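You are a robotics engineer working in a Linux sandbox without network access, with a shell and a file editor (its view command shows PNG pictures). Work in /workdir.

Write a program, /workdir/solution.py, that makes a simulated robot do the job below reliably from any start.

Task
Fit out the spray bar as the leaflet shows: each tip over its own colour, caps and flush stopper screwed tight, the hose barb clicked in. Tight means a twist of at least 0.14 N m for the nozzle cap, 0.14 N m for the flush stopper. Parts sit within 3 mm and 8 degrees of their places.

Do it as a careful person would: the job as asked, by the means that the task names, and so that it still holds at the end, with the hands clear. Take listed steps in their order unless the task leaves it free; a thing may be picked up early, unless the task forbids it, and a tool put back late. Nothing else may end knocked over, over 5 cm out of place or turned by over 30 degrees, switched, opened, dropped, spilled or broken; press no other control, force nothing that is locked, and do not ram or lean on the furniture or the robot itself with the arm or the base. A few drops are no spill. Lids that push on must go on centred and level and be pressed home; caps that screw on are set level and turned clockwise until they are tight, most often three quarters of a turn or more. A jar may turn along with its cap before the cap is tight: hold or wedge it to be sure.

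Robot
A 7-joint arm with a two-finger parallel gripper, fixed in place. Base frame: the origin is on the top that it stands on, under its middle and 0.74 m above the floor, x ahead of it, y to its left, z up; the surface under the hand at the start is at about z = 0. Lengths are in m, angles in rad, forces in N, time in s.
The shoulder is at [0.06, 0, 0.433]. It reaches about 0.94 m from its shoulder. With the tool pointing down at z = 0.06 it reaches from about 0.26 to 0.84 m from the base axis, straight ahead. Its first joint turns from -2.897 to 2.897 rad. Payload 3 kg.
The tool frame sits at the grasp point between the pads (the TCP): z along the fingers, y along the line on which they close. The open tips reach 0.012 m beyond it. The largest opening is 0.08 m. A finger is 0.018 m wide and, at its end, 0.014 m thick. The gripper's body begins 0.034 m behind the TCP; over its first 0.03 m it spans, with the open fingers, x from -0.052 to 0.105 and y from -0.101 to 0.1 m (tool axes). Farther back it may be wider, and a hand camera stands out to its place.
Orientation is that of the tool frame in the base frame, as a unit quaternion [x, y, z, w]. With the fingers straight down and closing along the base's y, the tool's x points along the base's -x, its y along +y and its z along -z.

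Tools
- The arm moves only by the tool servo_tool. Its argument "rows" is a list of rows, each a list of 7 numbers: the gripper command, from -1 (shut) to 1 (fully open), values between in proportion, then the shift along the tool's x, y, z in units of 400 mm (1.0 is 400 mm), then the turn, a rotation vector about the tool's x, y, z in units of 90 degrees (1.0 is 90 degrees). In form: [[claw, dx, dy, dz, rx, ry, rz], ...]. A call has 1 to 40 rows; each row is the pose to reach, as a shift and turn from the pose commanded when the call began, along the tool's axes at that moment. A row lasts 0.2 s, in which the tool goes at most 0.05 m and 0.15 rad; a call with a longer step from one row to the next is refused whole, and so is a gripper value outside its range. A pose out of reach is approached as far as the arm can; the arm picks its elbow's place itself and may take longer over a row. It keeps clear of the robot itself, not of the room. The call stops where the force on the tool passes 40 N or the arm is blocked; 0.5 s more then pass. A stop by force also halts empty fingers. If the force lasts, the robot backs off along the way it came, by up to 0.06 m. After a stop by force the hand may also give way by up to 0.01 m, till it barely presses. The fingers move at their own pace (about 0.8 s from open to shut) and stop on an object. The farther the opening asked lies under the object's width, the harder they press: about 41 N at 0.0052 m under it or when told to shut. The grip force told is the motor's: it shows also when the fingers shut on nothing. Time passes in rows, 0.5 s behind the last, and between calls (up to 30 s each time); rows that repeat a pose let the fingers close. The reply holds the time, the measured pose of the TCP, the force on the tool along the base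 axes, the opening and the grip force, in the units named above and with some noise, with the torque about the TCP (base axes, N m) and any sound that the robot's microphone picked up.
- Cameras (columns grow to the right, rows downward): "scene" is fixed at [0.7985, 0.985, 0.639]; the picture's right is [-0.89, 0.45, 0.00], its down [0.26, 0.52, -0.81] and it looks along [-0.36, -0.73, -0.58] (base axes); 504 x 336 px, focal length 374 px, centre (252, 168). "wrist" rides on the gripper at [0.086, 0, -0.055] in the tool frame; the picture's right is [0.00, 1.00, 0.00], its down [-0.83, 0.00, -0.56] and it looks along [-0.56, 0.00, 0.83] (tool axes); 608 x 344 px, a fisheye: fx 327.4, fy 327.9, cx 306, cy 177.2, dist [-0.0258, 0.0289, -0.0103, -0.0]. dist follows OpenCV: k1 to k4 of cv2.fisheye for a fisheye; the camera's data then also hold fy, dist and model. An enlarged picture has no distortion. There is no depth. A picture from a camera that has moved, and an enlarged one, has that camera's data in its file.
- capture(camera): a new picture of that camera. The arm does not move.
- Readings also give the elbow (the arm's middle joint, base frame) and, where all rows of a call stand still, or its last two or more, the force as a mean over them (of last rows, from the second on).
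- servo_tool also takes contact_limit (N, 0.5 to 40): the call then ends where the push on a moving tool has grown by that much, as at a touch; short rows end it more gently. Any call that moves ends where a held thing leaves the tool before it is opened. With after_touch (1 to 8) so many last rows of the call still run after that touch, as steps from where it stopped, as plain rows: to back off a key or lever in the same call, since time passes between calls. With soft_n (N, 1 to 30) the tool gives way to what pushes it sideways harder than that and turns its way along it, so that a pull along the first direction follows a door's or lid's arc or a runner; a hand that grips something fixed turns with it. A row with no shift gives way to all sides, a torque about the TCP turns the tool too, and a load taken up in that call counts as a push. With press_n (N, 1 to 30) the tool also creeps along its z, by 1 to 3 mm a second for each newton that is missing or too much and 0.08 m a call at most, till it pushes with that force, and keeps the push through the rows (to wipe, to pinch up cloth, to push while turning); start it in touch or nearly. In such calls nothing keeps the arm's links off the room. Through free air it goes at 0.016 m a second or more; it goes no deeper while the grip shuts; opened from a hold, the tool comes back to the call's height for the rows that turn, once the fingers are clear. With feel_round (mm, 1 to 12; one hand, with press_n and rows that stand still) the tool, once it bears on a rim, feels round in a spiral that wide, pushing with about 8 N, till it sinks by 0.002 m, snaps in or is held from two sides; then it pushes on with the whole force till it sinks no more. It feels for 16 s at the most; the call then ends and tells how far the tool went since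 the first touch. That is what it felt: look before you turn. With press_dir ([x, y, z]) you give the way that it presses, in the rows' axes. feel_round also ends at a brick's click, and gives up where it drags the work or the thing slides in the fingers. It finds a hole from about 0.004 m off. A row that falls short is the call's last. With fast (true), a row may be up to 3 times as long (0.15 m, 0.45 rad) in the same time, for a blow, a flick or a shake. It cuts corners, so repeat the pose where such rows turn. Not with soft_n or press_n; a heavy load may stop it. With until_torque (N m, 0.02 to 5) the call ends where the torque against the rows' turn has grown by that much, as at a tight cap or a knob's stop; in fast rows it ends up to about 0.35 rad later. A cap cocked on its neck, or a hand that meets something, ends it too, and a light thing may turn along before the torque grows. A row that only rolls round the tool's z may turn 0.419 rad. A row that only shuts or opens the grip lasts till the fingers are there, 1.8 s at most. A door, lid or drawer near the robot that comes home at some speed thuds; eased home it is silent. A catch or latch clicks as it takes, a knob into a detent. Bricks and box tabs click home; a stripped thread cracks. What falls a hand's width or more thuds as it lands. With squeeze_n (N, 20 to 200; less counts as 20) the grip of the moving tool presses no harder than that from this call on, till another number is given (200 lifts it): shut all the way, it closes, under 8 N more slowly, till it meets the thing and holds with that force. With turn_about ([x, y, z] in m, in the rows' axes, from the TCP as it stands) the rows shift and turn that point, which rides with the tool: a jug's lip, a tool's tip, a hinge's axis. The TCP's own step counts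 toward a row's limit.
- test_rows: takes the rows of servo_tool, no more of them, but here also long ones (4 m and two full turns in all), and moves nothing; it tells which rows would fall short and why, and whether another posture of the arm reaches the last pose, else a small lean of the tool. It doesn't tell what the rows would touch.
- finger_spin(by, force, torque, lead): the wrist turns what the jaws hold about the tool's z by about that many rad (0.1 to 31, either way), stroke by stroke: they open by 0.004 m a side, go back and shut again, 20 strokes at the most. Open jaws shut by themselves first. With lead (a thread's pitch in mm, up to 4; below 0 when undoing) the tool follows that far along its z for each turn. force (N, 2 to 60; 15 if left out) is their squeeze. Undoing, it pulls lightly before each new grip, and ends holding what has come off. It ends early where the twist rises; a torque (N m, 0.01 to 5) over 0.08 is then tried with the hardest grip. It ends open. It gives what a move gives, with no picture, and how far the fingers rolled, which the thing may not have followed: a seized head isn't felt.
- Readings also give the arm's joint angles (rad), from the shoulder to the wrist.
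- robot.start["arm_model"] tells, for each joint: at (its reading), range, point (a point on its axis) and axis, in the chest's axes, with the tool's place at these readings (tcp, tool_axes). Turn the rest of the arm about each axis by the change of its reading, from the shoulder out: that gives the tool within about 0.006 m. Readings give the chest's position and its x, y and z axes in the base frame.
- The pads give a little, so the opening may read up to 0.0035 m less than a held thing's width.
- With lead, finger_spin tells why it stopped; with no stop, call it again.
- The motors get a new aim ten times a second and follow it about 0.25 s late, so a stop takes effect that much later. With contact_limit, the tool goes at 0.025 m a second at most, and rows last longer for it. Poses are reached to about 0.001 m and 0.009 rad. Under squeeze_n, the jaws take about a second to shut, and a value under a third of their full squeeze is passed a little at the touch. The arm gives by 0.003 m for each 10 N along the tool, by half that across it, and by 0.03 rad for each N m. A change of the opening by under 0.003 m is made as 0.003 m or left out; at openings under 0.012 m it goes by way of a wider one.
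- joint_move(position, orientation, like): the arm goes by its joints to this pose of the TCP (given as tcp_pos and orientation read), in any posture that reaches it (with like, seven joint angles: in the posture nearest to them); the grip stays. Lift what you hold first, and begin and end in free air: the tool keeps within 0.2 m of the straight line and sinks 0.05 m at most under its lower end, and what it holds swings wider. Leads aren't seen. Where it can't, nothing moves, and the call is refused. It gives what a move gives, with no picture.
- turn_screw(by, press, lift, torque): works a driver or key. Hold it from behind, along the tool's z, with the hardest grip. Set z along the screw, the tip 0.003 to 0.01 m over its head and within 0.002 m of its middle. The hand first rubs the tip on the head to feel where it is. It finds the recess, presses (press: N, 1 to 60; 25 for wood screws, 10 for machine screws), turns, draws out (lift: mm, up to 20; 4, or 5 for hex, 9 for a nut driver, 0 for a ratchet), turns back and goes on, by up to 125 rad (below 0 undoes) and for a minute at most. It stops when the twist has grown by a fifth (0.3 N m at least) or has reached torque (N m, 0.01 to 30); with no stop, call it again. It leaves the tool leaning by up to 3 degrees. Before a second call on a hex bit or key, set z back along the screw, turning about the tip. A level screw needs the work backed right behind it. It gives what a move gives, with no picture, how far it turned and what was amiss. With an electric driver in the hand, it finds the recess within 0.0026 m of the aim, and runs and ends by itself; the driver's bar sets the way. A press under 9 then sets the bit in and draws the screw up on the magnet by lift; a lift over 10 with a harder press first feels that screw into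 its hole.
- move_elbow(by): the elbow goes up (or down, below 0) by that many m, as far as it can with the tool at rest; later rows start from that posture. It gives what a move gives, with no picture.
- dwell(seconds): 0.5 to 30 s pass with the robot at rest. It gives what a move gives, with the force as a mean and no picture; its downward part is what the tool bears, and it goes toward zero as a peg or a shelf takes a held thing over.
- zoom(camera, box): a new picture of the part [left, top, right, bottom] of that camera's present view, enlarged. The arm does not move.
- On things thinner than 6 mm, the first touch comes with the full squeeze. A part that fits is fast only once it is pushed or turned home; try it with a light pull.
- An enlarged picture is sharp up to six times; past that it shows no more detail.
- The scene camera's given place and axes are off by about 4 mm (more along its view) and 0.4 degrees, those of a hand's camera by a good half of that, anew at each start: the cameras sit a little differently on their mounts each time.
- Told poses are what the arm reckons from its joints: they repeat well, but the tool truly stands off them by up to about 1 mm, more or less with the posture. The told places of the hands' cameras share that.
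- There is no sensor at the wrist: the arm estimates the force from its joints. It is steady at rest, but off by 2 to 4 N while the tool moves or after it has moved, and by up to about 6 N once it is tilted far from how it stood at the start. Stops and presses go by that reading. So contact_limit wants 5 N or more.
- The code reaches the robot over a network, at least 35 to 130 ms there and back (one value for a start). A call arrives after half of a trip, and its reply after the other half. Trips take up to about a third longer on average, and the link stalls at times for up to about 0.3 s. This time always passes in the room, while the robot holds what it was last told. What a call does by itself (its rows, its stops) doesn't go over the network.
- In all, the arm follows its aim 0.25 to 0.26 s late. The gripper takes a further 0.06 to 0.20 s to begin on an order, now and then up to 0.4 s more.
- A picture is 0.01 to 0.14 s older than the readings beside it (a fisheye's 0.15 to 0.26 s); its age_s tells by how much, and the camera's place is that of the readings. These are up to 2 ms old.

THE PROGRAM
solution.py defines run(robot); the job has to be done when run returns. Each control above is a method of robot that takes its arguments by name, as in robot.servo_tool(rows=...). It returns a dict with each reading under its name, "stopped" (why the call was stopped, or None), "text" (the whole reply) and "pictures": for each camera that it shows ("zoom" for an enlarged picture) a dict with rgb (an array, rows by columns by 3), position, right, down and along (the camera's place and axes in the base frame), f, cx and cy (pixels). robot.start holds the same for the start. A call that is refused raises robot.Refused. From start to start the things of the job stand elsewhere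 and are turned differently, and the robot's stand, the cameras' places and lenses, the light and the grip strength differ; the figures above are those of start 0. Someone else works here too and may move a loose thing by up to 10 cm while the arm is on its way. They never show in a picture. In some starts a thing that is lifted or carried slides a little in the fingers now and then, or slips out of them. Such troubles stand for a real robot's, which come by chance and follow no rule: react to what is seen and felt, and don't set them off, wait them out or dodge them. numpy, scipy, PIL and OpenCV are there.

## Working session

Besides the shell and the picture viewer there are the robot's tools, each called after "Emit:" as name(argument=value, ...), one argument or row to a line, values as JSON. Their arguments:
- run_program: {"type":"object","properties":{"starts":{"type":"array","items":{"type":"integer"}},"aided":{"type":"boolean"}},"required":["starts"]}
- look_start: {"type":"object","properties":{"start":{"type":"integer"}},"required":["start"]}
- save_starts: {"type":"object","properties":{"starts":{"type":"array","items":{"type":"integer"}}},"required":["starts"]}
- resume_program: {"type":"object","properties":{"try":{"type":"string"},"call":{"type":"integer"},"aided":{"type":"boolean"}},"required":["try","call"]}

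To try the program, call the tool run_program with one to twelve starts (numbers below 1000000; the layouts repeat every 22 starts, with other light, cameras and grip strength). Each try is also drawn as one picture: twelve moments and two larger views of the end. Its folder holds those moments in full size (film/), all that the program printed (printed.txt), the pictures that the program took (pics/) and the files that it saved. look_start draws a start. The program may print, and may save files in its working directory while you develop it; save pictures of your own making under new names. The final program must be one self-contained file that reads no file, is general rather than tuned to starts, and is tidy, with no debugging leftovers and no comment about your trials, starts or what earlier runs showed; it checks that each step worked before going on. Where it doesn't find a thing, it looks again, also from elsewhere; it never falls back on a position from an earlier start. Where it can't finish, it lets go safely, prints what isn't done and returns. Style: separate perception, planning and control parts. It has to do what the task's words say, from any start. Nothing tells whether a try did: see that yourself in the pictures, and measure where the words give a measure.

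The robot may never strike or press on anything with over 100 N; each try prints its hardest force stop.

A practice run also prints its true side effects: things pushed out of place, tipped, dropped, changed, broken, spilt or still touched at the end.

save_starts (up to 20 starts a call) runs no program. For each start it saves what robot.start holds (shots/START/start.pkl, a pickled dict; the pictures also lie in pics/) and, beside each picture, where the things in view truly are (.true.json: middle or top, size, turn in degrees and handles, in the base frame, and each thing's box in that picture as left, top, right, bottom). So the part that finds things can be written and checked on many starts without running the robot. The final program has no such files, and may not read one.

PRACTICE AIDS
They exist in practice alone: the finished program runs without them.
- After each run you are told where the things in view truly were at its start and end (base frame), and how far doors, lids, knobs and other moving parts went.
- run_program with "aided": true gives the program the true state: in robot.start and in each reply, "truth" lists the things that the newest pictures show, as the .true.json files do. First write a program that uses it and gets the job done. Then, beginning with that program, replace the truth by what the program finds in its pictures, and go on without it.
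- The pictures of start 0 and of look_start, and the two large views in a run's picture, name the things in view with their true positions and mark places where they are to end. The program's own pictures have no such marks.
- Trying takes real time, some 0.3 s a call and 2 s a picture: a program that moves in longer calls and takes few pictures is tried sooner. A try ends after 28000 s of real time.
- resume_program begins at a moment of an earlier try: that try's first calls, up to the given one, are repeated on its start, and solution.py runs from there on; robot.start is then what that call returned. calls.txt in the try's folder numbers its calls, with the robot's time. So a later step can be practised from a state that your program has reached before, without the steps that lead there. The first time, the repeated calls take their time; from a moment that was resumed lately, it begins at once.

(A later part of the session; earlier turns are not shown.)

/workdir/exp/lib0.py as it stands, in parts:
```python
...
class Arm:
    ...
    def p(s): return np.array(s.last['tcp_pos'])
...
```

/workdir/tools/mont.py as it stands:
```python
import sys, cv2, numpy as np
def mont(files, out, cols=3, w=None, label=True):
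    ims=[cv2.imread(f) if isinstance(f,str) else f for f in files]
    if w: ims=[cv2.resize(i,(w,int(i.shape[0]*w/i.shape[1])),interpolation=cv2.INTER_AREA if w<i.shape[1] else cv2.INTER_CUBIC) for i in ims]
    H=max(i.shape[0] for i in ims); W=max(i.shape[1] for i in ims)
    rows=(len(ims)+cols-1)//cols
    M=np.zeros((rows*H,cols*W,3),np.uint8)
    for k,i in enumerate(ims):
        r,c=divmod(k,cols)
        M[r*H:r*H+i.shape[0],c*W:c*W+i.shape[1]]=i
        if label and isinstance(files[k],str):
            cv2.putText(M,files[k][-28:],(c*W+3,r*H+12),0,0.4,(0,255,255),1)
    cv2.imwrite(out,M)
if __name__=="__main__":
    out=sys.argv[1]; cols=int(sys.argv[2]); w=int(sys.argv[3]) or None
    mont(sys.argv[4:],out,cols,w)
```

View /tmp/m.png

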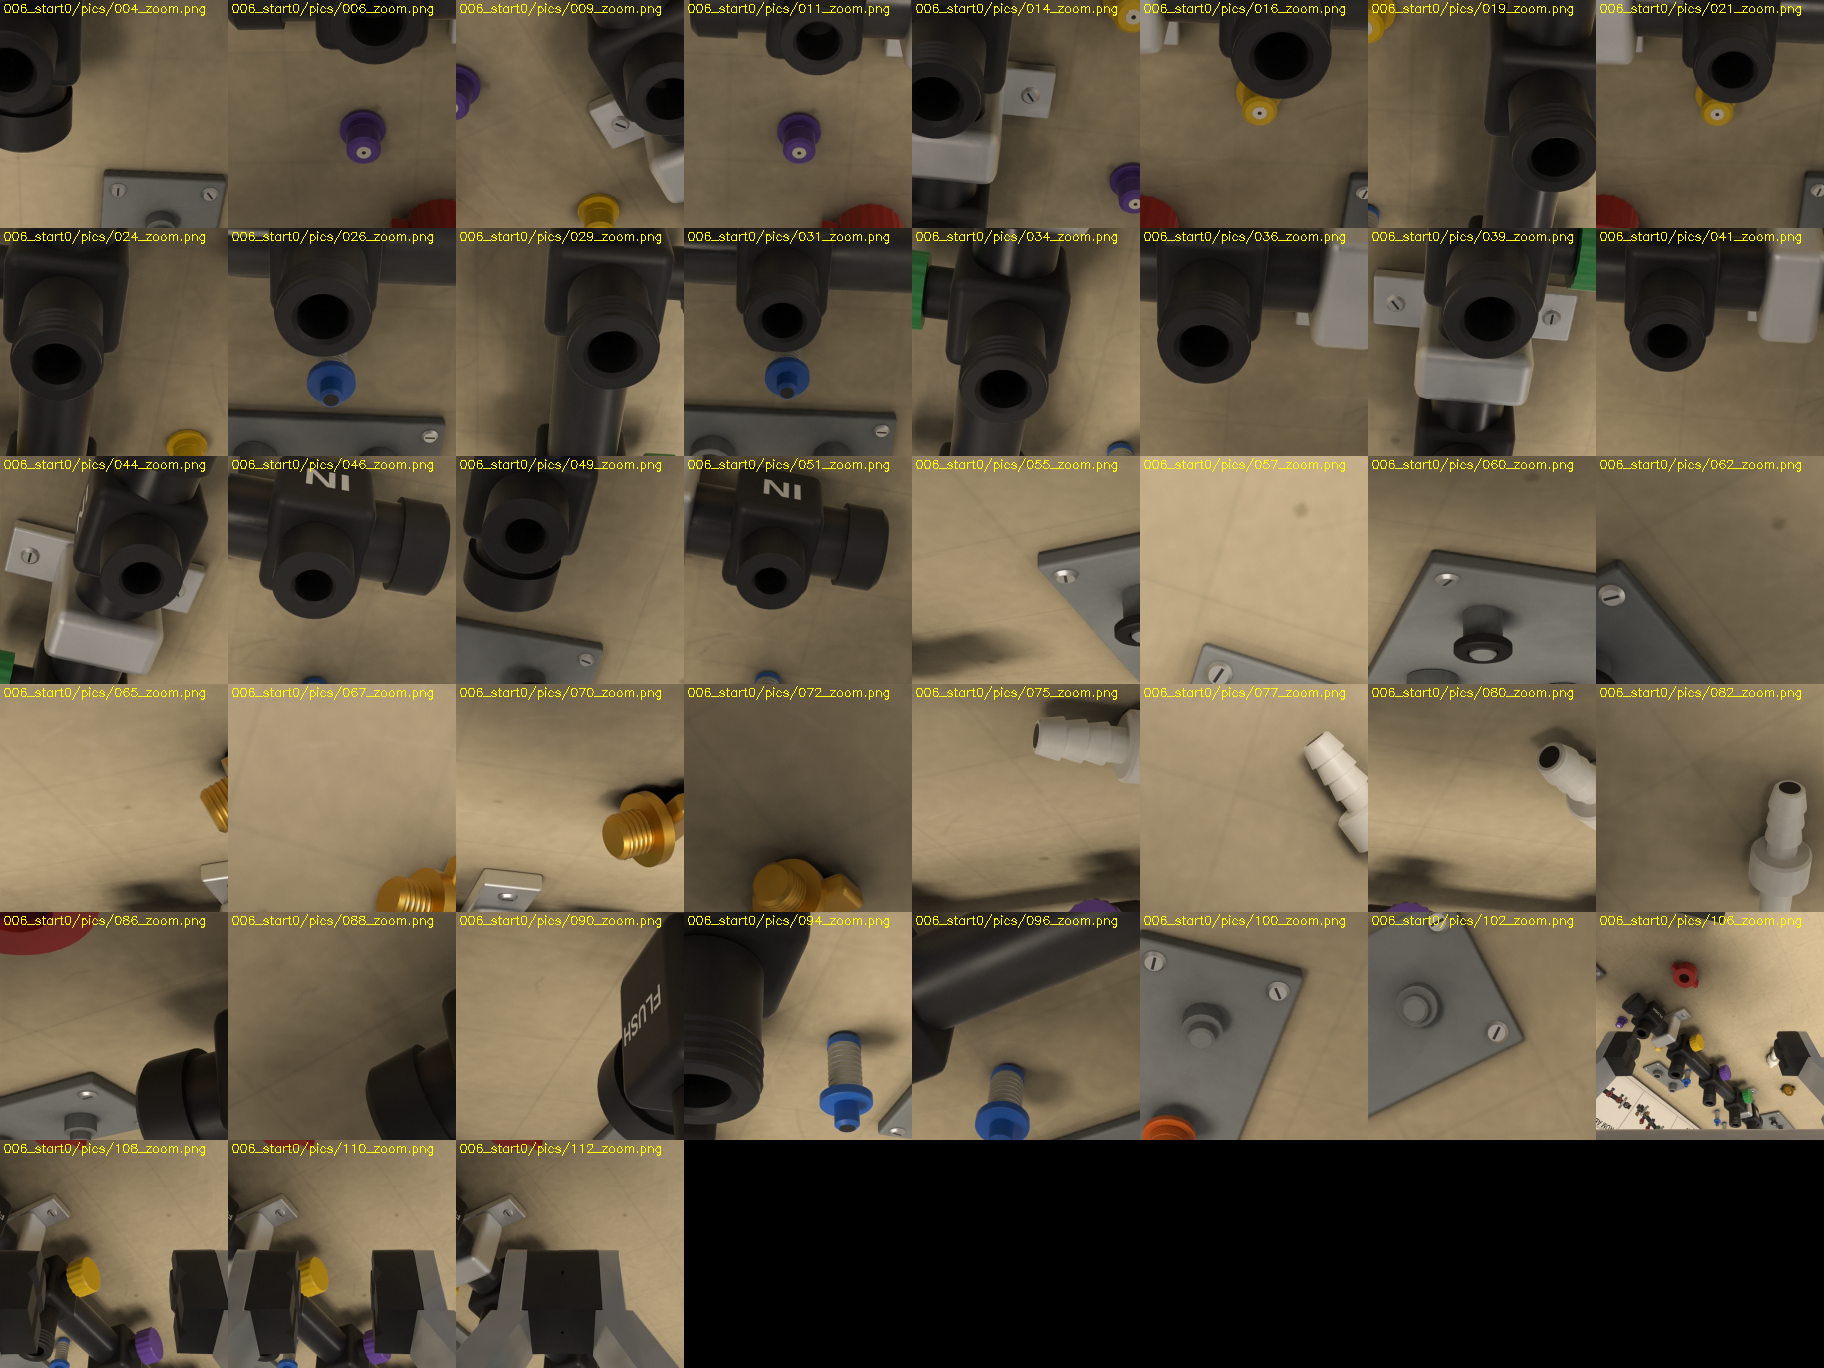

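```bash
cd /workdir; python3 - <<'EOF'
import json,pickle,numpy as np
np.set_printoptions(precision=3,suppress=True,linewidth=150)
org={3:(0.682,0.406,45),11:None}
allp={}
for s in range(22):
    t=json.load(open(f'shots/{s}/pics/000_scene.true.json'))['things']
    seals=[x for x in t if x['name']=='rubber seal']; o=[x for x in t if 'orange' in x['name']]
    if len(seals)==3:
        c=np.mean([x['centre'][:2] for x in seals],0); a=np.radians(seals[0]['yaw']+180)
        u=np.array([np.cos(a),np.sin(a)]); v=np.array([-u[1],u[0]])
    elif o:
        a=np.radians(o[0]['yaw']+180);u=np.array([np.cos(a),np.sin(a)]); v=np.array([-u[1],u[0]])
        c=np.array(o[0]['centre'][:2])+0.633*u+0.07*v
    else: continue
    f=lambda p: np.array([(np.array(p[:2])-c)@u,(np.array(p[:2])-c)@v])
    L=[(f(x['centre']),(x['yaw']-np.degrees(a))%360) for x in t if x['name'] in('leaflet','measuring jug')]
    print(s,'ang',round(np.degrees(a)),'base',f([0,0]),'leaflet',L, 'orange',[f(x['centre']) for x in o])
    for x in t: allp.setdefault(x['name'],[]).append(f(x['centre']))
for k,v in allp.items():
    v=np.array(v); print(k,v.min(0),v.max(0))
d=pickle.load(open('shots/5/start.pkl','rb')); print(d['arm_model'])
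EOF
```

```text
0 ang 45 base [-0.82   0.095] leaflet [(array([-0.25, -0.3 ]), np.float64(177.0))] orange [array([-0.633, -0.07 ])]
1 ang 45 base [-0.77   0.195] leaflet [(array([-0.371, -0.341]), np.float64(184.0))] orange [array([-0.633, -0.07 ])]
2 ang 0 base [-0.77   0.195] leaflet [(array([-0.257, -0.362]), np.float64(190.0))] orange [array([-0.633, -0.07 ])]
4 ang 45 base [-0.77   0.195] leaflet [] orange []
5 ang 45 base [-0.82   0.095] leaflet [(array([-0.329, -0.355]), np.float64(178.0))] orange [array([-0.633, -0.07 ])]
6 ang 45 base [-0.82   0.095] leaflet [(array([-0.195, -0.346]), np.float64(171.0))] orange [array([-0.633, -0.07 ])]
7 ang 0 base [-0.72   0.145] leaflet [(array([-0.277, -0.356]), np.float64(167.0))] orange [array([-0.633, -0.07 ])]
8 ang 45 base [-0.82   0.195] leaflet [(array([-0.358, -0.337]), np.float64(188.0))] orange [array([-0.632, -0.07 ])]
9 ang 0 base [-0.77   0.145] leaflet [(array([-0.298, -0.347]), np.float64(187.0))] orange [array([-0.633, -0.07 ])]
10 ang 45 base [-0.82   0.195] leaflet [(array([-0.219, -0.306]), np.float64(190.0))] orange [array([-0.632, -0.07 ])]
12 ang 315 base [-0.82   0.095] leaflet [] orange []
13 ang 0 base [-0.72   0.195] leaflet [] orange []
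14 ang 45 base [-0.82   0.045] leaflet [(array([-0.364, -0.33 ]), np.float64(182.0))] orange [array([-0.633, -0.07 ])]
15 ang 45 base [-0.67   0.195] leaflet [(array([-0.321, -0.271]), np.float64(179.0))] orange [array([-0.632, -0.07 ])]
16 ang 45 base [-0.769  0.195] leaflet [(array([-0.446, -0.345]), np.float64(171.0))] orange [array([-0.633, -0.07 ])]
17 ang 45 base [-0.77   0.195] leaflet [] orange []
18 ang 0 base [-0.82   0.195] leaflet [] orange [array([-0.633, -0.07 ])]
19 ang 45 base [-0.72   0.145] leaflet [(array([-0.267, -0.357]), np.float64(186.0))] orange []
20 ang 45 base [-0.82   0.195] leaflet [(array([-0.309, -0.313]), np.float64(180.0))] orange [array([-0.632, -0.07 ])]
21 ang 45 base [-0.82   0.195] leaflet [(array([-0.841, -0.425]), np.float64(163.0)), (array([-0.304, -0.342]), np.float64(176.0))] orange [array([-0.633, -0.07 ])]
nozzle strainer [-0.411 -0.272] [0.148 0.201]
rubber seal [-0.05 -0.  ] [0.05 0.  ]
green nozzle tip [-0.696 -0.182] [-0.382  0.102]
purple nozzle tip [-0.761 -0.191] [-0.422  0.061]
yellow nozzle tip [-0.774 -0.201] [-0.293  0.078]
nozzle cap [-0.756 -0.291] [-0.262  0.155]
hose barb [-0.599 -0.248] [0.003 0.157]
flush stopper [-0.709 -0.179] [-0.167  0.14 ]
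orange nozzle tip [-0.633 -0.07 ] [-0.632 -0.07 ]
leaflet [-0.446 -0.362] [-0.195 -0.271]
measuring jug [-0.841 -0.425] [-0.841 -0.425]
{'at': [0.48189, -0.21956, 0.03211, 2.56406, 0.0103, 0.7957, 0.50737], 'range': [[-2.86234, 2.86234], [-1.72788, 1.72788], [-2.86234, 2.86234], [0.10472, 3.03687], [-2.86234, 2.86234], [-0.57596, 3.12414], [-3.64774, 2.07694]], 'point': [[0.06, 0.0, 0.0], [0.06, 0.0, 0.0], [-0.001, -0.0319, 0.3084], [0.0691, 0.0077, 0.3264], [0.3593, 0.1696, 0.1171], [0.3593, 0.1696, 0.1171], [0.4364, 0.2124, 0.0102]], 'axis': [[0.0, 0.0, 1.0], [-0.4634, 0.8861, 0.0], [-0.193, -0.1009, 0.976], [-0.491, 0.8712, -0.007], [0.6255, 0.3469, -0.6988], [-0.4847, 0.8747, 0.0004], [0.001, 0.001, -1.0]], 'slides': [False, False, False, False, False, False, False], 'tcp': [0.4365, 0.2125, -0.0898], 'tool_axes': [[-1.0, 0.0013, -0.001], [0.0013, 1.0, 0.001], [0.001, 0.001, -1.0]]}
```

```bash
cd /workdir; python3 tools/mont.py /tmp/m.png 3 0 runs/006_start0/pics/10[68]_zoom.png runs/006_start0/pics/112_zoom.png
```

```text
(no output)
```

View /tmp/m.png

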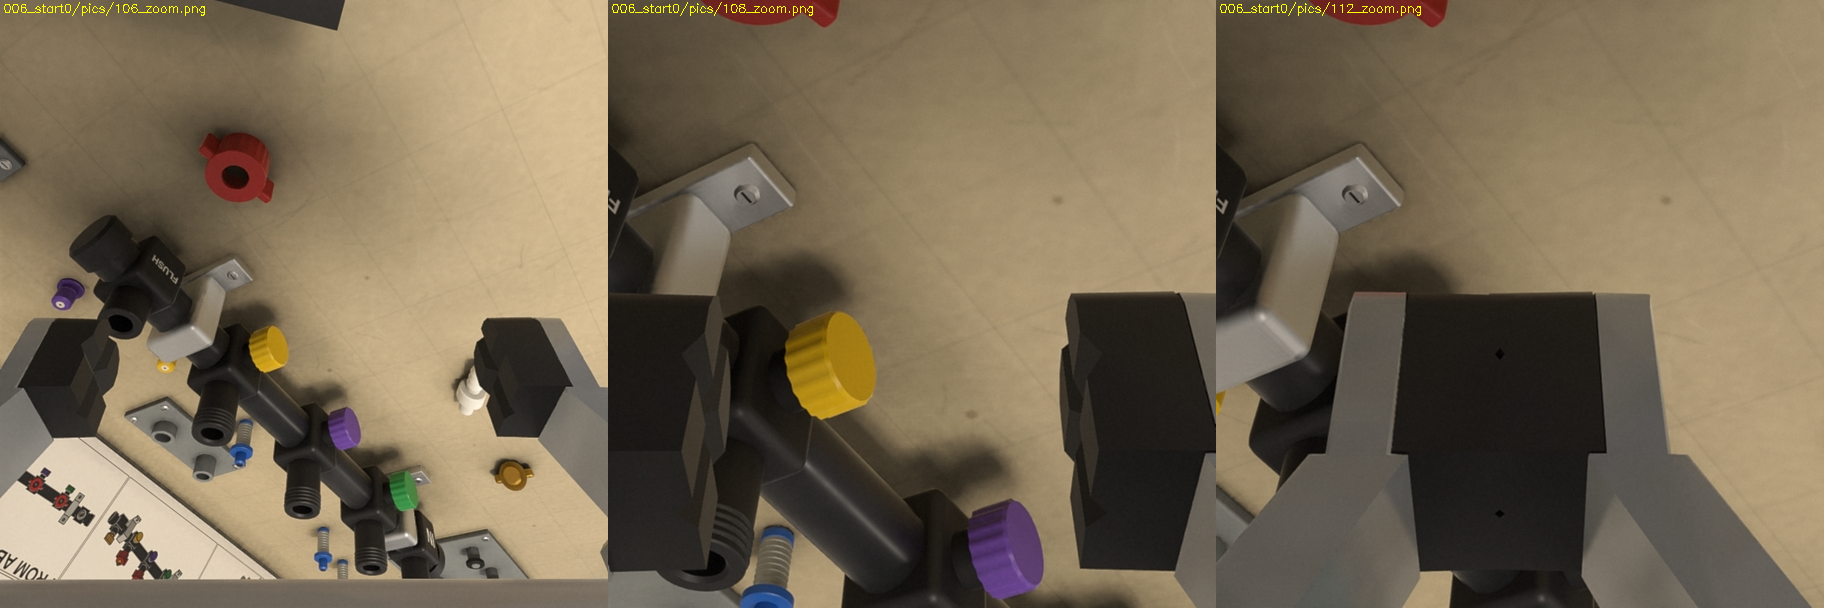

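```bash
cd /workdir; python3 - <<'EOF'
import pickle,numpy as np,cv2
from tools.mont import mont
ims=[]
for s in (0,2,7,15,20,11):
    d=pickle.load(open(f'shots/{s}/start.pkl','rb')); c=d['pictures']['scene']
    K=3
    im=cv2.resize(c['rgb'][:,:,::-1],None,fx=K,fy=K,interpolation=cv2.INTER_CUBIC); im=cv2.convertScaleAbs(im,alpha=1.6,beta=10)
    def pr(P):
        D=np.array(P)-c['position']; z=D@c['along']; return (int(K*(c['cx']+c['f']*(D@c['right'])/z)),int(K*(c['cy']+c['f']*(D@c['down'])/z)))
    x0,x1,y0,y1=-0.16,0.16,-0.16,0.16
    for z in (0.1,0.07):
        q=[(x0,y0,z),(x1,y0,z),(x1,y1,z),(x0,y1,z)]
        for i in range(4): cv2.line(im,pr(q[i]),pr(q[(i+1)%4]),(0,255,0) if z>0.09 else (0,0,255),1)
    u,v=pr([0,0,0.1]); u=int(np.clip(u,300,504*K-300)); v=int(np.clip(v,230,336*K-230))
    ims.append(im[v-230:v+230,u-300:u+300])
mont(ims,'/tmp/m.png',3)
EOF
```

```text
(no output)
```

View /tmp/m.png

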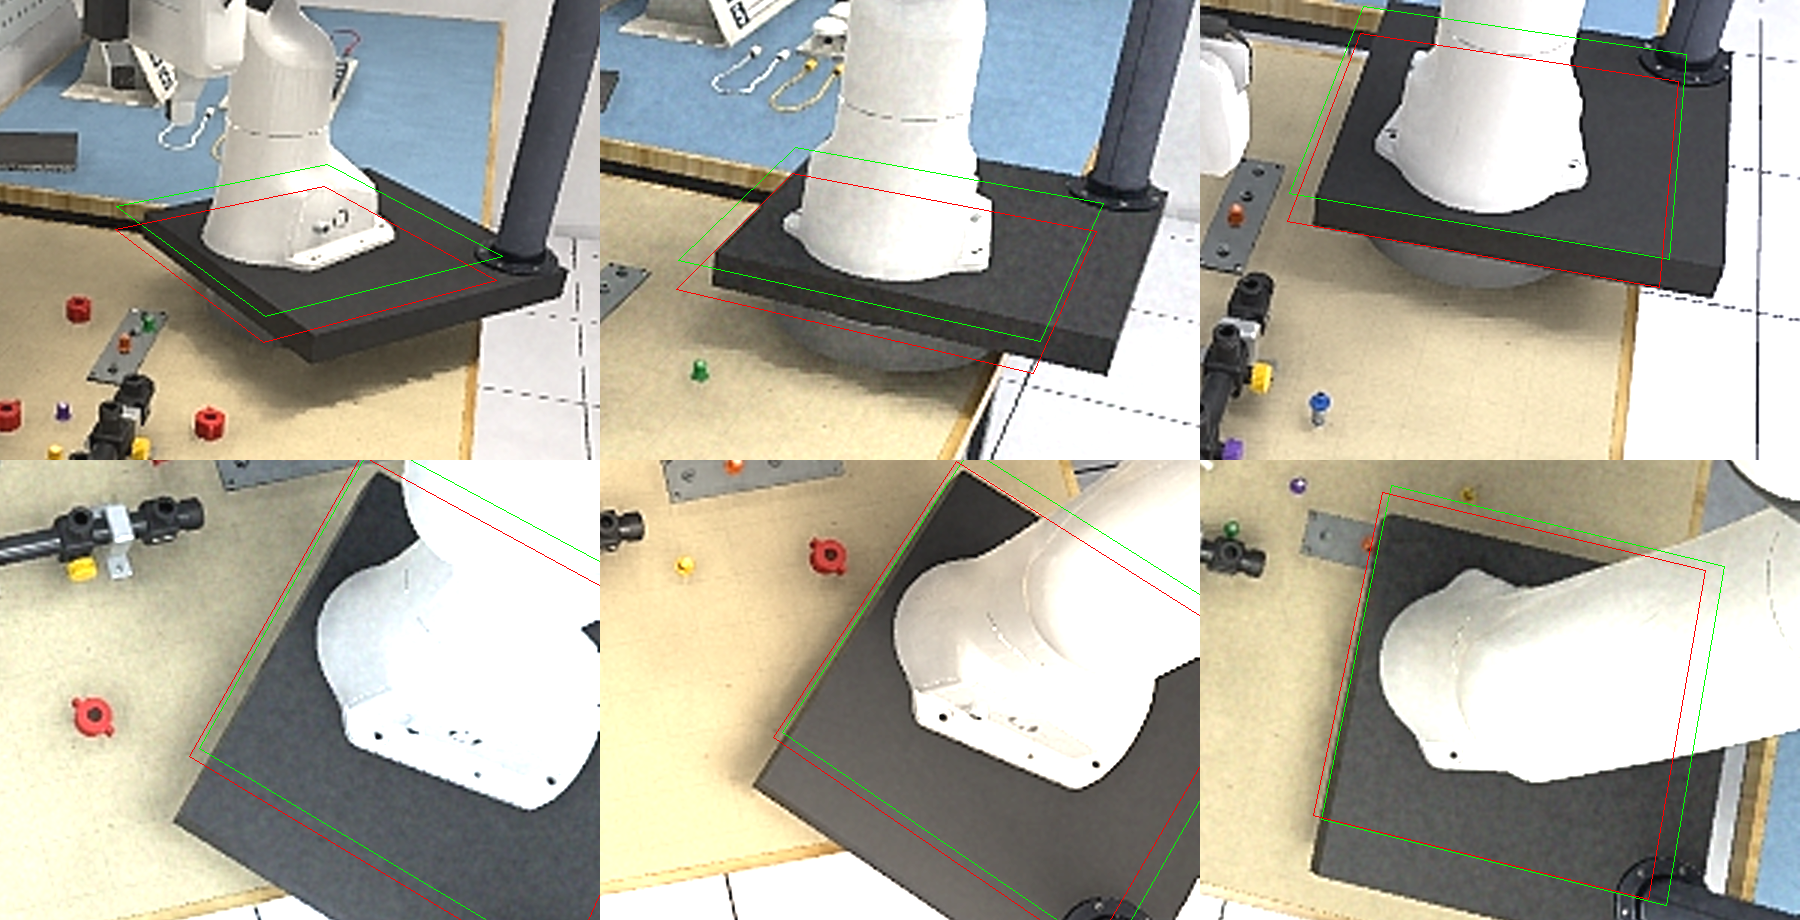

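```bash
cd /workdir; mkdir -p src; cat > src/a_head.py <<'EOF'
"""Fit out the spray bar: strainers, seals, tips, caps, hose barb, flush stopper.

The file has four parts: shapes (what the parts and the hand look like), perception
(finding things in pictures), planning (postures, grasps and free paths) and control
(moving the arm and doing the steps of the leaflet).
"""
import time
from dataclasses import dataclass, field

import cv2
import numpy as np
from scipy import ndimage
from scipy.optimize import least_squares
from scipy.spatial import cKDTree
from scipy.spatial.transform import Rotation

MM = 0.001
UP = np.array([0.0, 0.0, 1.0])


def unit(v):
    v = np.asarray(v, float)
    return v / np.maximum(np.linalg.norm(v, axis=-1, keepdims=True), 1e-12)


def turn(rotvec):
    return Rotation.from_rotvec(rotvec).as_matrix()


def rotvec_of(matrix):
    return Rotation.from_matrix(matrix).as_rotvec()


def wrap(angle):
    return (angle + np.pi) % (2 * np.pi) - np.pi


def heading(v):
    return float(np.arctan2(v[1], v[0]))


def flat(angle):
    return np.array([np.cos(angle), np.sin(angle), 0.0])


def angle_between(a, b):
    return float(np.arccos(np.clip(unit(a) @ unit(b), -1, 1)))


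@dataclass(frozen=True, eq=False)
class Pose:
    """A rigid frame: place p and axes R (as columns)."""
    p: np.ndarray
    R: np.ndarray

    def __matmul__(self, other):
        return Pose(self.p + self.R @ other.p, self.R @ other.R)

    def inverse(self):
        return Pose(-self.R.T @ self.p, self.R.T)

    def apply(self, points):
        return np.asarray(points, float) @ self.R.T + self.p

    def local(self, points):
        return (np.asarray(points, float) - self.p) @ self.R

    def shifted(self, shift):
        return Pose(self.p + np.asarray(shift, float), self.R)

    def turned(self, rotvec, about=None):
        about = self.p if about is None else about
        spin = turn(rotvec)
        return Pose(about + spin @ (self.p - about), spin @ self.R)

    def towards(self, other, share):
        spin = turn(share * rotvec_of(other.R @ self.R.T))
        return Pose(self.p + share * (other.p - self.p), spin @ self.R)

    def gap_to(self, other):
        return (float(np.linalg.norm(other.p - self.p)),
                float(np.linalg.norm(rotvec_of(other.R @ self.R.T))))

    @property
    def axis(self):
        return self.R[:, 2]


def tool_axes(yaw, pitch=0.0):
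    """Fingers down. yaw leads from the camera to the fingers; pitch > 0 lowers the camera."""
    return turn(yaw * UP) @ turn([0.0, -pitch, 0.0]) @ np.diag([-1.0, 1.0, -1.0])

EOF
cat > src/kin.py <<'EOF'

class Kinematics:
    """Forward and inverse kinematics, for many postures at once."""

    def __init__(self, start):
        model = start["arm_model"]
        chest = Pose(np.array(start["chest position"]), np.array(start["chest axes"]).T)
        self.at = np.array(model["at"])
        self.low, self.high = np.array(model["range"]).T
        self.points = chest.apply(model["point"])
        self.axes = unit(np.array(model["axis"]) @ chest.R.T)
        self.tool = Pose(chest.apply(model["tcp"]), Rotation.from_quat(start["orientation"]).as_matrix())
        self.skew = np.array([np.cross(np.eye(3), a) for a in self.axes])

    def forward(self, q):
        """Tool places, tool axes, and a point on and the way of each joint's axis."""
        q = np.atleast_2d(q) - self.at
        n = len(q)
        R, t = np.tile(np.eye(3), (n, 1, 1)), np.zeros((n, 3))
        points, axes = np.empty((n, 7, 3)), np.empty((n, 7, 3))
        for j, K in enumerate(self.skew):
            points[:, j], axes[:, j] = R @ self.points[j] + t, R @ self.axes[j]
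            a = q[:, j, None, None]
            R = R @ (np.eye(3) + np.sin(a) * K + (1 - np.cos(a)) * (K @ K))
            t = points[:, j] - R @ self.points[j]
        return R @ self.tool.p + t, R @ self.tool.R, points, axes

    def inverse(self, poses, seed=None, margin=0.06):
        """Postures for the poses, with the elbow high or near the seed, and which of them hold."""
        p, R = np.array([x.p for x in poses]), np.array([x.R for x in poses])
        low, high = self.low + margin, self.high - margin
        q = self._upright(p, R) if seed is None else np.array(np.broadcast_to(seed, (len(p), 7)))
        q = np.clip(q, low, high)
        rest = q.copy()
        for step in range(60):
            tp, tR, points, axes = self.forward(q)
            error = np.hstack([p - tp, 0.3 * rotvec_of(R @ tR.transpose(0, 2, 1))])
            size = np.linalg.norm(error, axis=1)
            if step == 59 or (step > 8 and size.max() < 1e-4):
                break
            J = np.concatenate([np.cross(axes, tp[:, None] - points), 0.3 * axes], 2).transpose(0, 2, 1)
            error *= np.minimum(1, 0.1 / np.maximum(size, 1e-9))[:, None]
            pull = np.zeros_like(q)
            if step < 40:
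                pull[:, 2] = 0.3 * (rest[:, 2] - q[:, 2])
                pull += 0.5 * (np.clip(q, low + 0.15, high - 0.15) - q)
            free = np.ones_like(q)
            for _ in range(2):
                Jf = J * free[:, None]
                gain = Jf.transpose(0, 2, 1) @ np.linalg.inv(Jf @ Jf.transpose(0, 2, 1) + 1e-4 * np.eye(6))
                move = pull * free + (gain @ (error[..., None] - Jf @ pull[..., None]))[..., 0]
                free = free * ~(((q <= low) & (move < 0)) | ((q >= high) & (move > 0)))
            q = np.clip(q + np.clip(move, -0.4, 0.4), low, high)
        return q, size < 5e-4

    def _upright(self, p, R):
        wrist = p - 0.207 * R[:, :, 2] - self.points[0]
        swing = np.arctan2(wrist[:, 1], wrist[:, 0])
        out = np.clip((np.hypot(wrist[:, 0], wrist[:, 1]) - 0.25) / 0.5, 0, 1)
        yaw = np.arctan2(-R[:, 1, 0], -R[:, 0, 0])
        middle = (self.low[6] + self.high[6]) / 2
        zero = np.zeros(len(p))
        return np.stack([swing, 1.3 * out - 0.2, zero, 2.85 - 1.9 * out, zero, 0.4 + 0.6 * out,
                         middle + wrap(swing - yaw - middle)], 1)

EOF
cat > /tmp/t.py <<'EOF'
exec(open('src/a_head.py').read()+open('src/kin.py').read())
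import pickle
np.set_printoptions(precision=3,suppress=True,linewidth=170)
d=pickle.load(open('shots/0/start.pkl','rb')); K=Kinematics(d)
L=pickle.load(open('runs/006_start0/log.pkl','rb'))
q=np.array([l['arm']['joint angles'] for l in L]); p=np.array([l['arm']['tcp_pos'] for l in L])
print(np.abs(K.forward(q)[0]-p).max(0))
for r,z in ((0.2,0.012),(0.23,0.012),(0.27,0.012),(0.3,0.08),(0.3,0.16),(0.6,0.1),(0.8,0.02),(0.84,0.02),(0.87,0.02),(0.9,0.02),(0.95,0.02)):
  for az in (0,0.65):
    pit=np.radians([-40,-30,-20,-10,0,10,20,30,45]); yaws=np.radians([-90,-45,0,45,90,135,180])
    P=[Pose(np.array([r*np.cos(az),r*np.sin(az),z]),tool_axes(y+az,t)) for y in yaws for t in pit]
    t=time.time(); q,ok=K.inverse(P); 
    print(r,z,az,' '.join(''.join('#' if o else '.' for o in row) for row in ok.reshape(len(yaws),-1)),'%.2fs'%(time.time()-t), np.abs(q[ok,2]).max() if ok.any() else '')
EOF
python3 /tmp/t.py
```

```text
[0.001 0.001 0.001]
0.2 0.012 0 ##......# ###...... ###...... ###....## ##.....## ##....### ......### 0.03s 0.5369440659059797
0.2 0.012 0.65 ##.....## ###...... ###...... ###.....# ###....## ##....### ......### 0.03s 0.5100725865642536
0.23 0.012 0 ##.....## ###...... ####..... ###.....# ##.....## #.....### .....#### 0.03s 2.5960991455259634
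0.23 0.012 0.65 ##....### ###...... ####..... ####....# ###....## #.....### .....#### 0.03s 0.32548918912486874
0.27 0.012 0 ###...### ####..... ####..... ####....# ###...### #....#### .....#### 0.03s 2.5352287782282543
0.27 0.012 0.65 ###..#### ####....# ####..... ####....# ####..### #....#### .....#### 0.03s 2.4508818430253188
0.3 0.08 0 #####.### #####.... #####.... #####..## ######### ##..##### .....#### 0.03s 2.5182410741672525
0.3 0.08 0.65 #####.### #####...# #####.... #####...# ######### ##..##### ....##### 0.03s 2.6764505673343884
0.3 0.16 0 #...#..## ##.##.... ######... ##.###.## #...#...# ##.###.## .....#### 0.03s 2.052597809486785
0.3 0.16 0.65 ##.....## ####..... ####..... ####.##.# ##.#...## #.##.#### ..#...### 0.03s 1.9926677443816743
0.6 0.1 0 ######### ######### ########. ######### ######### ######### .######## 0.03s 0.8273978426457933
0.6 0.1 0.65 ######### ######### ########. ######### ######### ######### .######## 0.03s 0.8216593701297757
0.8 0.02 0 ######### ...###### ...###### ...###### ######### ######... ######... 0.03s 0.5399961936860882
0.8 0.02 0.65 ########. ...###### ....##### ....##### .######## ######... #####.... 0.03s 0.41200075738797615
0.84 0.02 0 ......... .....#### .....#### .....#### ......... ####..... ####..... 0.03s 0.07230593522056948
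0.84 0.02 0.65 ......... .....#### .....#### .....#### ......... ####..... ####..... 0.03s 0.06080061456632293
0.87 0.02 0 ......... ......### ......### ......### ......... ###...... ###...... 0.03s 0.017984289567643662
0.87 0.02 0.65 ......... ........# ......### .......## ......... #........ ###...... 0.03s 0.08086813762998925
0.9 0.02 0 ......... ......... .......## ......... ......... ......... ##....... 0.03s 0.0005283346465193288
0.9 0.02 0.65 ......... ......... ......... ......... ......... ......... ......... 0.03s 
0.95 0.02 0 ......... ......... ......... ......... ......... ......... ......... 0.03s 
0.95 0.02 0.65 ......... ......... ......... ......... ......... ......... ......... 0.03s 
```

```bash
cd /workdir; cat > exp/lib1.py <<'EOF'
import pickle
np.set_printoptions(precision=4, suppress=True, linewidth=160)
CAMP=np.array([0.086,0,-0.055]); CAMA=np.array([-0.561,0,0.8278])
def extra(l):
    keys=('clock','tcp_pos','orientation','wrist_force','moment','finger_gap','finger_force','joint angles','elbow','chest position','chest axes','joints allow','truth')
    return [x for x in l['text'].split('\n') if not x.startswith(keys)]
class A:
    def __init__(s,robot):
        s.r=robot; s.last=robot.start; s.log=[]; s.K=Kinematics(pickle.loads(START0)); s.truth=robot.start.get('truth')
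        s.grip=1.0 if robot.start['finger_gap']>0.075 else (-1.0 if robot.start['finger_force']>5 else robot.start['finger_gap']/0.04-1)
        s.goal=s.pose
    @property
    def pose(s): return Pose(np.array(s.last['tcp_pos']),Rotation.from_quat(s.last['orientation']).as_matrix())
    @property
    def q(s): return np.array(s.last['joint angles'])
    def row(s,T):
        d=s.pose.inverse()@T
        return [float(s.grip)]+list(d.p/0.4)+list(rotvec_of(d.R)/(np.pi/2))
    def go(s,T,step=0.045,astep=0.14,hold=0,**kw):
        d,a=s.pose.gap_to(T); n=max(1,int(np.ceil(d/step)),int(np.ceil(a/astep)))
        P=[s.pose.towards(T,k/n) for k in range(1,n+1)]+[T]*hold
        return s.path(P,**kw)
    def path(s,P,**kw):
        s.goal=P[-1]
        for i in range(0,len(P),40):
            t=time.time(); s.last=s.r.servo_tool(rows=[s.row(T) for T in P[i:i+40]],**kw); s.dt=time.time()-t
            if s.last['stopped']: break
        return s.last
    def jaws(s,gap,**kw):
        s.grip=max(-1,min(1,gap/0.04-1)); s.last=s.r.servo_tool(rows=[[s.grip,0,0,0,0,0,0]],**kw)
    def jm(s,T,seed=None):
        q,ok=s.K.inverse([T],seed)
        if not ok[0]: print('no ik'); return False
        s.goal=T; t=time.time(); c=s.last['clock']; q0=s.q
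        try: s.last=s.r.joint_move(position=list(T.p),orientation=list(Rotation.from_matrix(T.R).as_quat()),like=list(q[0]))
        except s.r.Refused as e: print('refused',e); return False
        s.info=('dq',round(np.abs(q[0]-q0).max(),2),'qerr',round(np.abs(s.q-q[0]).max(),3),'T',round(s.last['clock']-c,1),'real',round(time.time()-t,1))
        return True
    def show(s,tag=''):
        l=s.last
        print(tag,'t',l['clock'],'p',s.pose.p,'err',np.round((s.pose.p-s.goal.p)*1000,1),np.round(rotvec_of(s.pose.R@s.goal.R.T),3),'F',l['wrist_force'],'M',l['moment'],'gap',l['finger_gap'],l['finger_force'],l['stopped'] or '',extra(l) or '')
    def lookpose(s,target,yaw,dist,pitch=0.0):
        R=tool_axes(yaw,pitch); return Pose(np.array(target)-R@(CAMP+CAMA*dist),R)
    def zoom(s,box,cam='wrist',tag=''):
        time.sleep(0.3)
        r=s.r.zoom(camera=cam,box=[float(b) for b in box]); s.log.append(dict(pic=dict(r['pictures']['zoom']),tag=tag,arm=dict(s.last),truth=r.get('truth')))
        if r.get('truth'): s.truth=r['truth']
        return r['pictures']['zoom']
    def wzoom(s,P,half,tag=''):
        d=s.pose.local(P)-CAMP; v=np.array([d[1],d@[-0.8278,0,-0.561],d@CAMA]); th=angle_between(v,UP); u=unit(v[:2])*th*327.4
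        h=327.4*half/np.linalg.norm(v); c=np.array([306,177.2])+u; c=np.clip(c,h,[608-h,344-h])
        return s.zoom([c[0]-h,c[1]-h,c[0]+h,c[1]+h],tag=tag)
    def szoom(s,p,half,tag=''):
        c=pickle.loads(START0)['scene'] if 'scene' not in s.r.start['pictures'] else s.r.start['pictures']['scene']
        d=np.array(p)-c['position']; z=d@c['along']
        u=c['cx']+c['f']*(d@c['right'])/z; v=c['cy']+c['f']*(d@c['down'])/z; h=half*c['f']/z
        return s.zoom([max(0,u-1.5*h),max(0,v-h),min(504,u+1.5*h),min(336,v+h)],'scene',tag)
    def save(s): pickle.dump(s.log,open('log.pkl','wb'))
EOF
python3 - <<'EOF'
import pickle
d=pickle.load(open('/workdir/shots/0/start.pkl','rb'))
e={k:d[k] for k in ('arm_model','chest position','chest axes','orientation')}
e['scene']={k:(v.tolist() if hasattr(v,'tolist') else v) for k,v in d['pictures']['scene'].items() if k!='rgb'}
open('/workdir/exp/lib1.py','a').write('START0=pickle.dumps(%r)\n'%e)
EOF
cat > exp/e3.py <<'EOF'
def shot(a,tg,yaw,dist,pitch,half,tag):
    if a.jm(a.lookpose(tg,yaw,dist,pitch)):
        a.wzoom(tg,half,tag); print(tag,np.round((a.pose.p-a.goal.p)*1000,1),a.info,extra(a.last))
def run(robot):
    a=A(robot)
    for yaw in (-0.46,-0.46+np.pi,1.11):
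        a.jm(Pose(np.array([0.55,0.55,0.22]),tool_axes(yaw))); a.szoom(a.pose.p+[0,0,0.055],0.09,'hand')
    a.jm(Pose(np.array([0.55,0.55,0.22]),tool_axes(-0.46,0)@turn([-0.5,0,0]))); a.szoom(a.pose.p+[0,0,0.055],0.09,'hand')
    a.jm(Pose(np.array([0.45,0.3,0.25]),tool_axes(0)))
    ports={'F':[0.314,0.142,0.063],'Y':[0.3715,0.1935,0.075],'P':[0.4475,0.2630,0.075],'G':[0.522,0.331,0.075],'I':[0.576,0.386,0.063]}
    for k in 'FYPGI':
        for yaw,d in ((-0.8,0.16),(0.8,0.16),(2.4,0.16),(3.9,0.16),(2.4,0.26)):
            shot(a,ports[k],yaw,d,0.0,0.028,'port'+k)
    a.go(a.pose.shifted([0,0,0.05]))
    for tg,tag,half in (([0.612,0.477,0.012],'seal',0.026),([0.473,0.451,0.01],'stopper',0.026),([0.38,0.376,0.009],'barb',0.03)):
        for yaw,pitch in ((-1.0,0.5),(-0.7,-0.5),(0.0,0.5),(1.5,0.0)):
            shot(a,tg,yaw,0.18,pitch,half,tag)
    a.go(a.pose.shifted([0,0,0.1]))
    for yaw,pitch in ((4.0,0.5),(3.3,0.5),(0.5,-0.4)):
        shot(a,[0.246,0.192,0.01],yaw,0.22,pitch,0.028,'cap')
    a.go(a.pose.shifted([0,0,0.1]))
    for yaw,pitch in ((-1.2,0.3),(-0.5,0.0)):
        shot(a,[0.694,0.371,0.017],yaw,0.24,pitch,0.034,'strainer')
    a.go(a.pose.shifted([0,0,0.05]))
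    for yaw,pitch in ((0.8,0.5),(0.8,-0.4)):
        shot(a,[0.368,0.1,0.008],yaw,0.24,pitch,0.034,'tip')
    a.save()
EOF
cat src/a_head.py src/kin.py exp/lib1.py exp/e3.py > solution.py
```

```text
(no output)
```

Emit:
run_program(
  starts=[0],
  aided=true,
)

```text
start 0: the program ran to its end; ended at 184 s after 99 calls; force stops 0; side effects: none; picture: runs/007_start0/film.png
truly, at the start (base frame, m): nozzle strainer middle [0.694, 0.371, 0.017], turned -89.0 degrees; rubber seal middle [0.682, 0.548, 0.017], turned -135.0 degrees; green nozzle tip middle [0.196, -0.02, 0.013], turned 160.0 degrees; nozzle strainer middle [0.632, 0.335, 0.017], turned 43.0 degrees; rubber seal middle [0.647, 0.513, 0.017], turned -135.0 degrees; purple nozzle tip middle [0.368, 0.1, 0.008], turned -150.0 degrees; nozzle strainer middle [0.48, 0.233, 0.017], turned 107.0 degrees; rubber seal middle [0.612, 0.477, 0.017], turned -135.0 degrees; yellow nozzle tip middle [0.41, 0.168, 0.008], turned 42.0 degrees; nozzle cap middle [0.253, -0.091, 0.01], turned 83.0 degrees; nozzle cap middle [0.246, 0.192, 0.01], turned -120.0 degrees; nozzle cap middle [0.427, 0.087, 0.01], turned 28.0 degrees; hose barb middle [0.38, 0.376, 0.009], turned -170.0 degrees; flush stopper middle [0.473, 0.451, 0.008], turned 131.0 degrees; orange nozzle tip middle [0.249, 0.016, 0.019], turned -135.0 degrees; leaflet middle [0.682, 0.124, 0.133], turned -138.0 degrees
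truly, at the end (base frame, m): nozzle strainer middle [0.694, 0.371, 0.017], turned -89.0 degrees; rubber seal middle [0.682, 0.548, 0.017], turned -135.0 degrees; green nozzle tip middle [0.196, -0.02, 0.013], turned 160.0 degrees; nozzle strainer middle [0.632, 0.335, 0.017], turned 43.0 degrees; rubber seal middle [0.647, 0.513, 0.017], turned -135.0 degrees; purple nozzle tip middle [0.368, 0.1, 0.008], turned -150.0 degrees; nozzle strainer middle [0.48, 0.233, 0.017], turned 107.0 degrees; rubber seal middle [0.612, 0.477, 0.017], turned -135.0 degrees; yellow nozzle tip middle [0.41, 0.168, 0.008], turned 42.0 degrees; nozzle cap middle [0.253, -0.091, 0.01], turned 83.0 degrees; nozzle cap middle [0.246, 0.192, 0.01], turned -120.0 degrees; nozzle cap middle [0.427, 0.087, 0.01], turned 28.0 degrees; hose barb middle [0.38, 0.373, 0.009], turned -79.0 degrees; flush stopper middle [0.473, 0.451, 0.008], turned 131.0 degrees; orange nozzle tip middle [0.249, 0.016, 0.019], turned -135.0 degrees; leaflet middle [0.682, 0.124, 0.133], turned -138.0 degrees
7) []
portG [-0.3  0.1 -0.2] ('dq', np.float64(1.36), 'qerr', np.float64(0.014), 'T', 3.0, 'real', 1.7) []
portI [ 0.  -0.2 -0.7] ('dq', np.float64(3.31), 'qerr', np.float64(0.013), 'T', 5.6, 'real', 3.2) []
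portI [ 0.4 -0.   0.1] ('dq', np.float64(1.6), 'qerr', np.float64(0.021), 'T', 3.3, 'real', 2.0) []
portI [ 0.2  0.2 -0. ] ('dq', np.float64(1.62), 'qerr', np.float64(0.03), 'T', 3.3, 'real', 2.0) []
portI [0.1 0.3 0.2] ('dq', np.float64(1.51), 'qerr', np.float64(0.063), 'T', 3.2, 'real', 1.8) []
portI [0.1 0.5 0.4] ('dq', np.float64(1.38), 'qerr', np.float64(0.014), 'T', 3.2, 'real', 1.7) []
seal [-0.2  0.  -0.1] ('dq', np.float64(3.85), 'qerr', np.float64(0.022), 'T', 6.1, 'real', 3.6) []
seal [-0.5 -0.2  0. ] ('dq', np.float64(0.98), 'qerr', np.float64(0.006), 'T', 2.6, 'real', 1.4) []
seal [ 0.  -0.2 -0.4] ('dq', np.float64(0.94), 'qerr', np.float64(0.012), 'T', 2.4, 'real', 1.6) []
seal [-0.1 -0.2  0.4] ('dq', np.float64(2.21), 'qerr', np.float64(0.025), 'T', 4.1, 'real', 2.3) []
stopper [-0.6  0.   0.4] ('dq', np.float64(2.8), 'qerr', np.float64(0.025), 'T', 5.0, 'real', 2.8) []
stopper [ 0.3  0.3 -0.4] ('dq', np.float64(1.1), 'qerr', np.float64(0.003), 'T', 2.9, 'real', 2.0) []
stopper [ 0.2  0.3 -0.1] ('dq', np.float64(1.52), 'qerr', np.float64(0.019), 'T', 3.2, 'real', 1.8) []
stopper [-0.1  0.1 -0.1] ('dq', np.float64(2.69), 'qerr', np.float64(0.03), 'T', 4.8, 'real', 2.7) []
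barb [-0.3 -0.4 -0. ] ('dq', np.float64(2.68), 'qerr', np.float64(0.05), 'T', 4.8, 'real', 2.6) []
barb [ 0.2  0.1 -0.1] ('dq', np.float64(1.35), 'qerr', np.float64(0.005), 'T', 3.3, 'real', 2.0) []
barb [-0.1  0.1 -0.1] ('dq', np.float64(1.39), 'qerr', np.float64(0.147), 'T', 3.6, 'real', 2.1) []
barb [0.2 0.2 0.3] ('dq', np.float64(2.37), 'qerr', np.float64(0.022), 'T', 4.5, 'real', 2.4) []
cap [0.2 0.1 0.1] ('dq', np.float64(2.51), 'qerr', np.float64(0.081), 'T', 4.1, 'real', 2.4) []
cap [0.4 0.4 0.2] ('dq', np.float64(0.36), 'qerr', np.float64(0.013), 'T', 1.7, 'real', 0.8) []
cap [0.1 0.4 0.5] ('dq', np.float64(3.06), 'qerr', np.float64(0.004), 'T', 5.4, 'real', 2.7) []
strainer [0.4 0.2 0. ] ('dq', np.float64(1.87), 'qerr', np.float64(0.008), 'T', 3.7, 'real', 2.2) []
strainer [-0.3  0.3  0.2] ('dq', np.float64(0.92), 'qerr', np.float64(0.006), 'T', 2.4, 'real', 1.3) []
tip [-0.5 -0.1  0.2] ('dq', np.float64(4.34), 'qerr', np.float64(0.065), 'T', 6.6, 'real', 3.9) []
tip [ 0.   0.3 -0.2] ('dq', np.float64(3.04), 'qerr', np.float64(0.009), 'T', 5.3, 'real', 2.6) []
```

```bash
cd /workdir; head -26 runs/007_start0/printed.txt | sed 's/np.float64//g' | cut -c1-110; python3 tools/mont.py /tmp/m.png 8 228 $(ls runs/007_start0/pics/*zoom*.png | tail -n +5);  python3 tools/mont.py /tmp/m2.png 2 756 $(ls runs/007_start0/pics/*zoom*.png | head -4)
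```

```text
portF [-0.2 -0.4 -0. ] ('dq', (0.67), 'qerr', (0.012), 'T', 1.6, 'real', 1.2) []
portF [ 0.6 -0.3 -0. ] ('dq', (1.39), 'qerr', (0.024), 'T', 3.1, 'real', 1.8) []
portF [-0.2 -0.1 -0.1] ('dq', (1.67), 'qerr', (0.045), 'T', 3.5, 'real', 2.2) []
no ik
portF [0.1 0.  0.2] ('dq', (0.69), 'qerr', (0.026), 'T', 2.3, 'real', 1.3) []
portY [ 0.1  0.6 -0.4] ('dq', (3.15), 'qerr', (0.055), 'T', 5.4, 'real', 3.4) []
portY [-0.1 -0.   0.2] ('dq', (1.59), 'qerr', (0.052), 'T', 3.3, 'real', 1.9) []
portY [-0.5  0.  -0. ] ('dq', (1.63), 'qerr', (0.033), 'T', 3.4, 'real', 1.8) []
portY [ 0.3 -0.6 -0.2] ('dq', (1.5), 'qerr', (0.028), 'T', 3.1, 'real', 2.1) []
portY [ 0.1 -0.1 -0. ] ('dq', (1.35), 'qerr', (0.145), 'T', 3.0, 'real', 1.8) []
portP [-0.4  0.2  0.3] ('dq', (3.37), 'qerr', (0.032), 'T', 5.8, 'real', 3.7) []
portP [ 0.1 -0.2 -0.3] ('dq', (1.6), 'qerr', (0.018), 'T', 3.3, 'real', 2.1) []
portP [-0.5 -0.4 -0.2] ('dq', (1.62), 'qerr', (0.008), 'T', 3.4, 'real', 1.9) []
portP [-0.3 -0.2 -0.5] ('dq', (1.5), 'qerr', (0.04), 'T', 3.1, 'real', 1.8) []
portP [ 0.1  0.4 -0.3] ('dq', (1.36), 'qerr', (0.037), 'T', 3.1, 'real', 1.7) []
portG [-0.2 -0.1 -0.4] ('dq', (3.35), 'qerr', (0.005), 'T', 5.6, 'real', 3.5) []
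portG [-0.3 -0.3  0.2] ('dq', (1.6), 'qerr', (0.019), 'T', 3.4, 'real', 1.8) []
portG [-0.3  0.4 -0.1] ('dq', (1.61), 'qerr', (0.029), 'T', 3.3, 'real', 1.8) []
portG [-0.3 -0.4 -0.3] ('dq', (1.51), 'qerr', (0.066), 'T', 3.2, 'real', 1.7) []
portG [-0.3  0.1 -0.2] ('dq', (1.36), 'qerr', (0.014), 'T', 3.0, 'real', 1.7) []
portI [ 0.  -0.2 -0.7] ('dq', (3.31), 'qerr', (0.013), 'T', 5.6, 'real', 3.2) []
portI [ 0.4 -0.   0.1] ('dq', (1.6), 'qerr', (0.021), 'T', 3.3, 'real', 2.0) []
portI [ 0.2  0.2 -0. ] ('dq', (1.62), 'qerr', (0.03), 'T', 3.3, 'real', 2.0) []
portI [0.1 0.3 0.2] ('dq', (1.51), 'qerr', (0.063), 'T', 3.2, 'real', 1.8) []
portI [0.1 0.5 0.4] ('dq', (1.38), 'qerr', (0.014), 'T', 3.2, 'real', 1.7) []
seal [-0.2  0.  -0.1] ('dq', (3.85), 'qerr', (0.022), 'T', 6.1, 'real', 3.6) []
```

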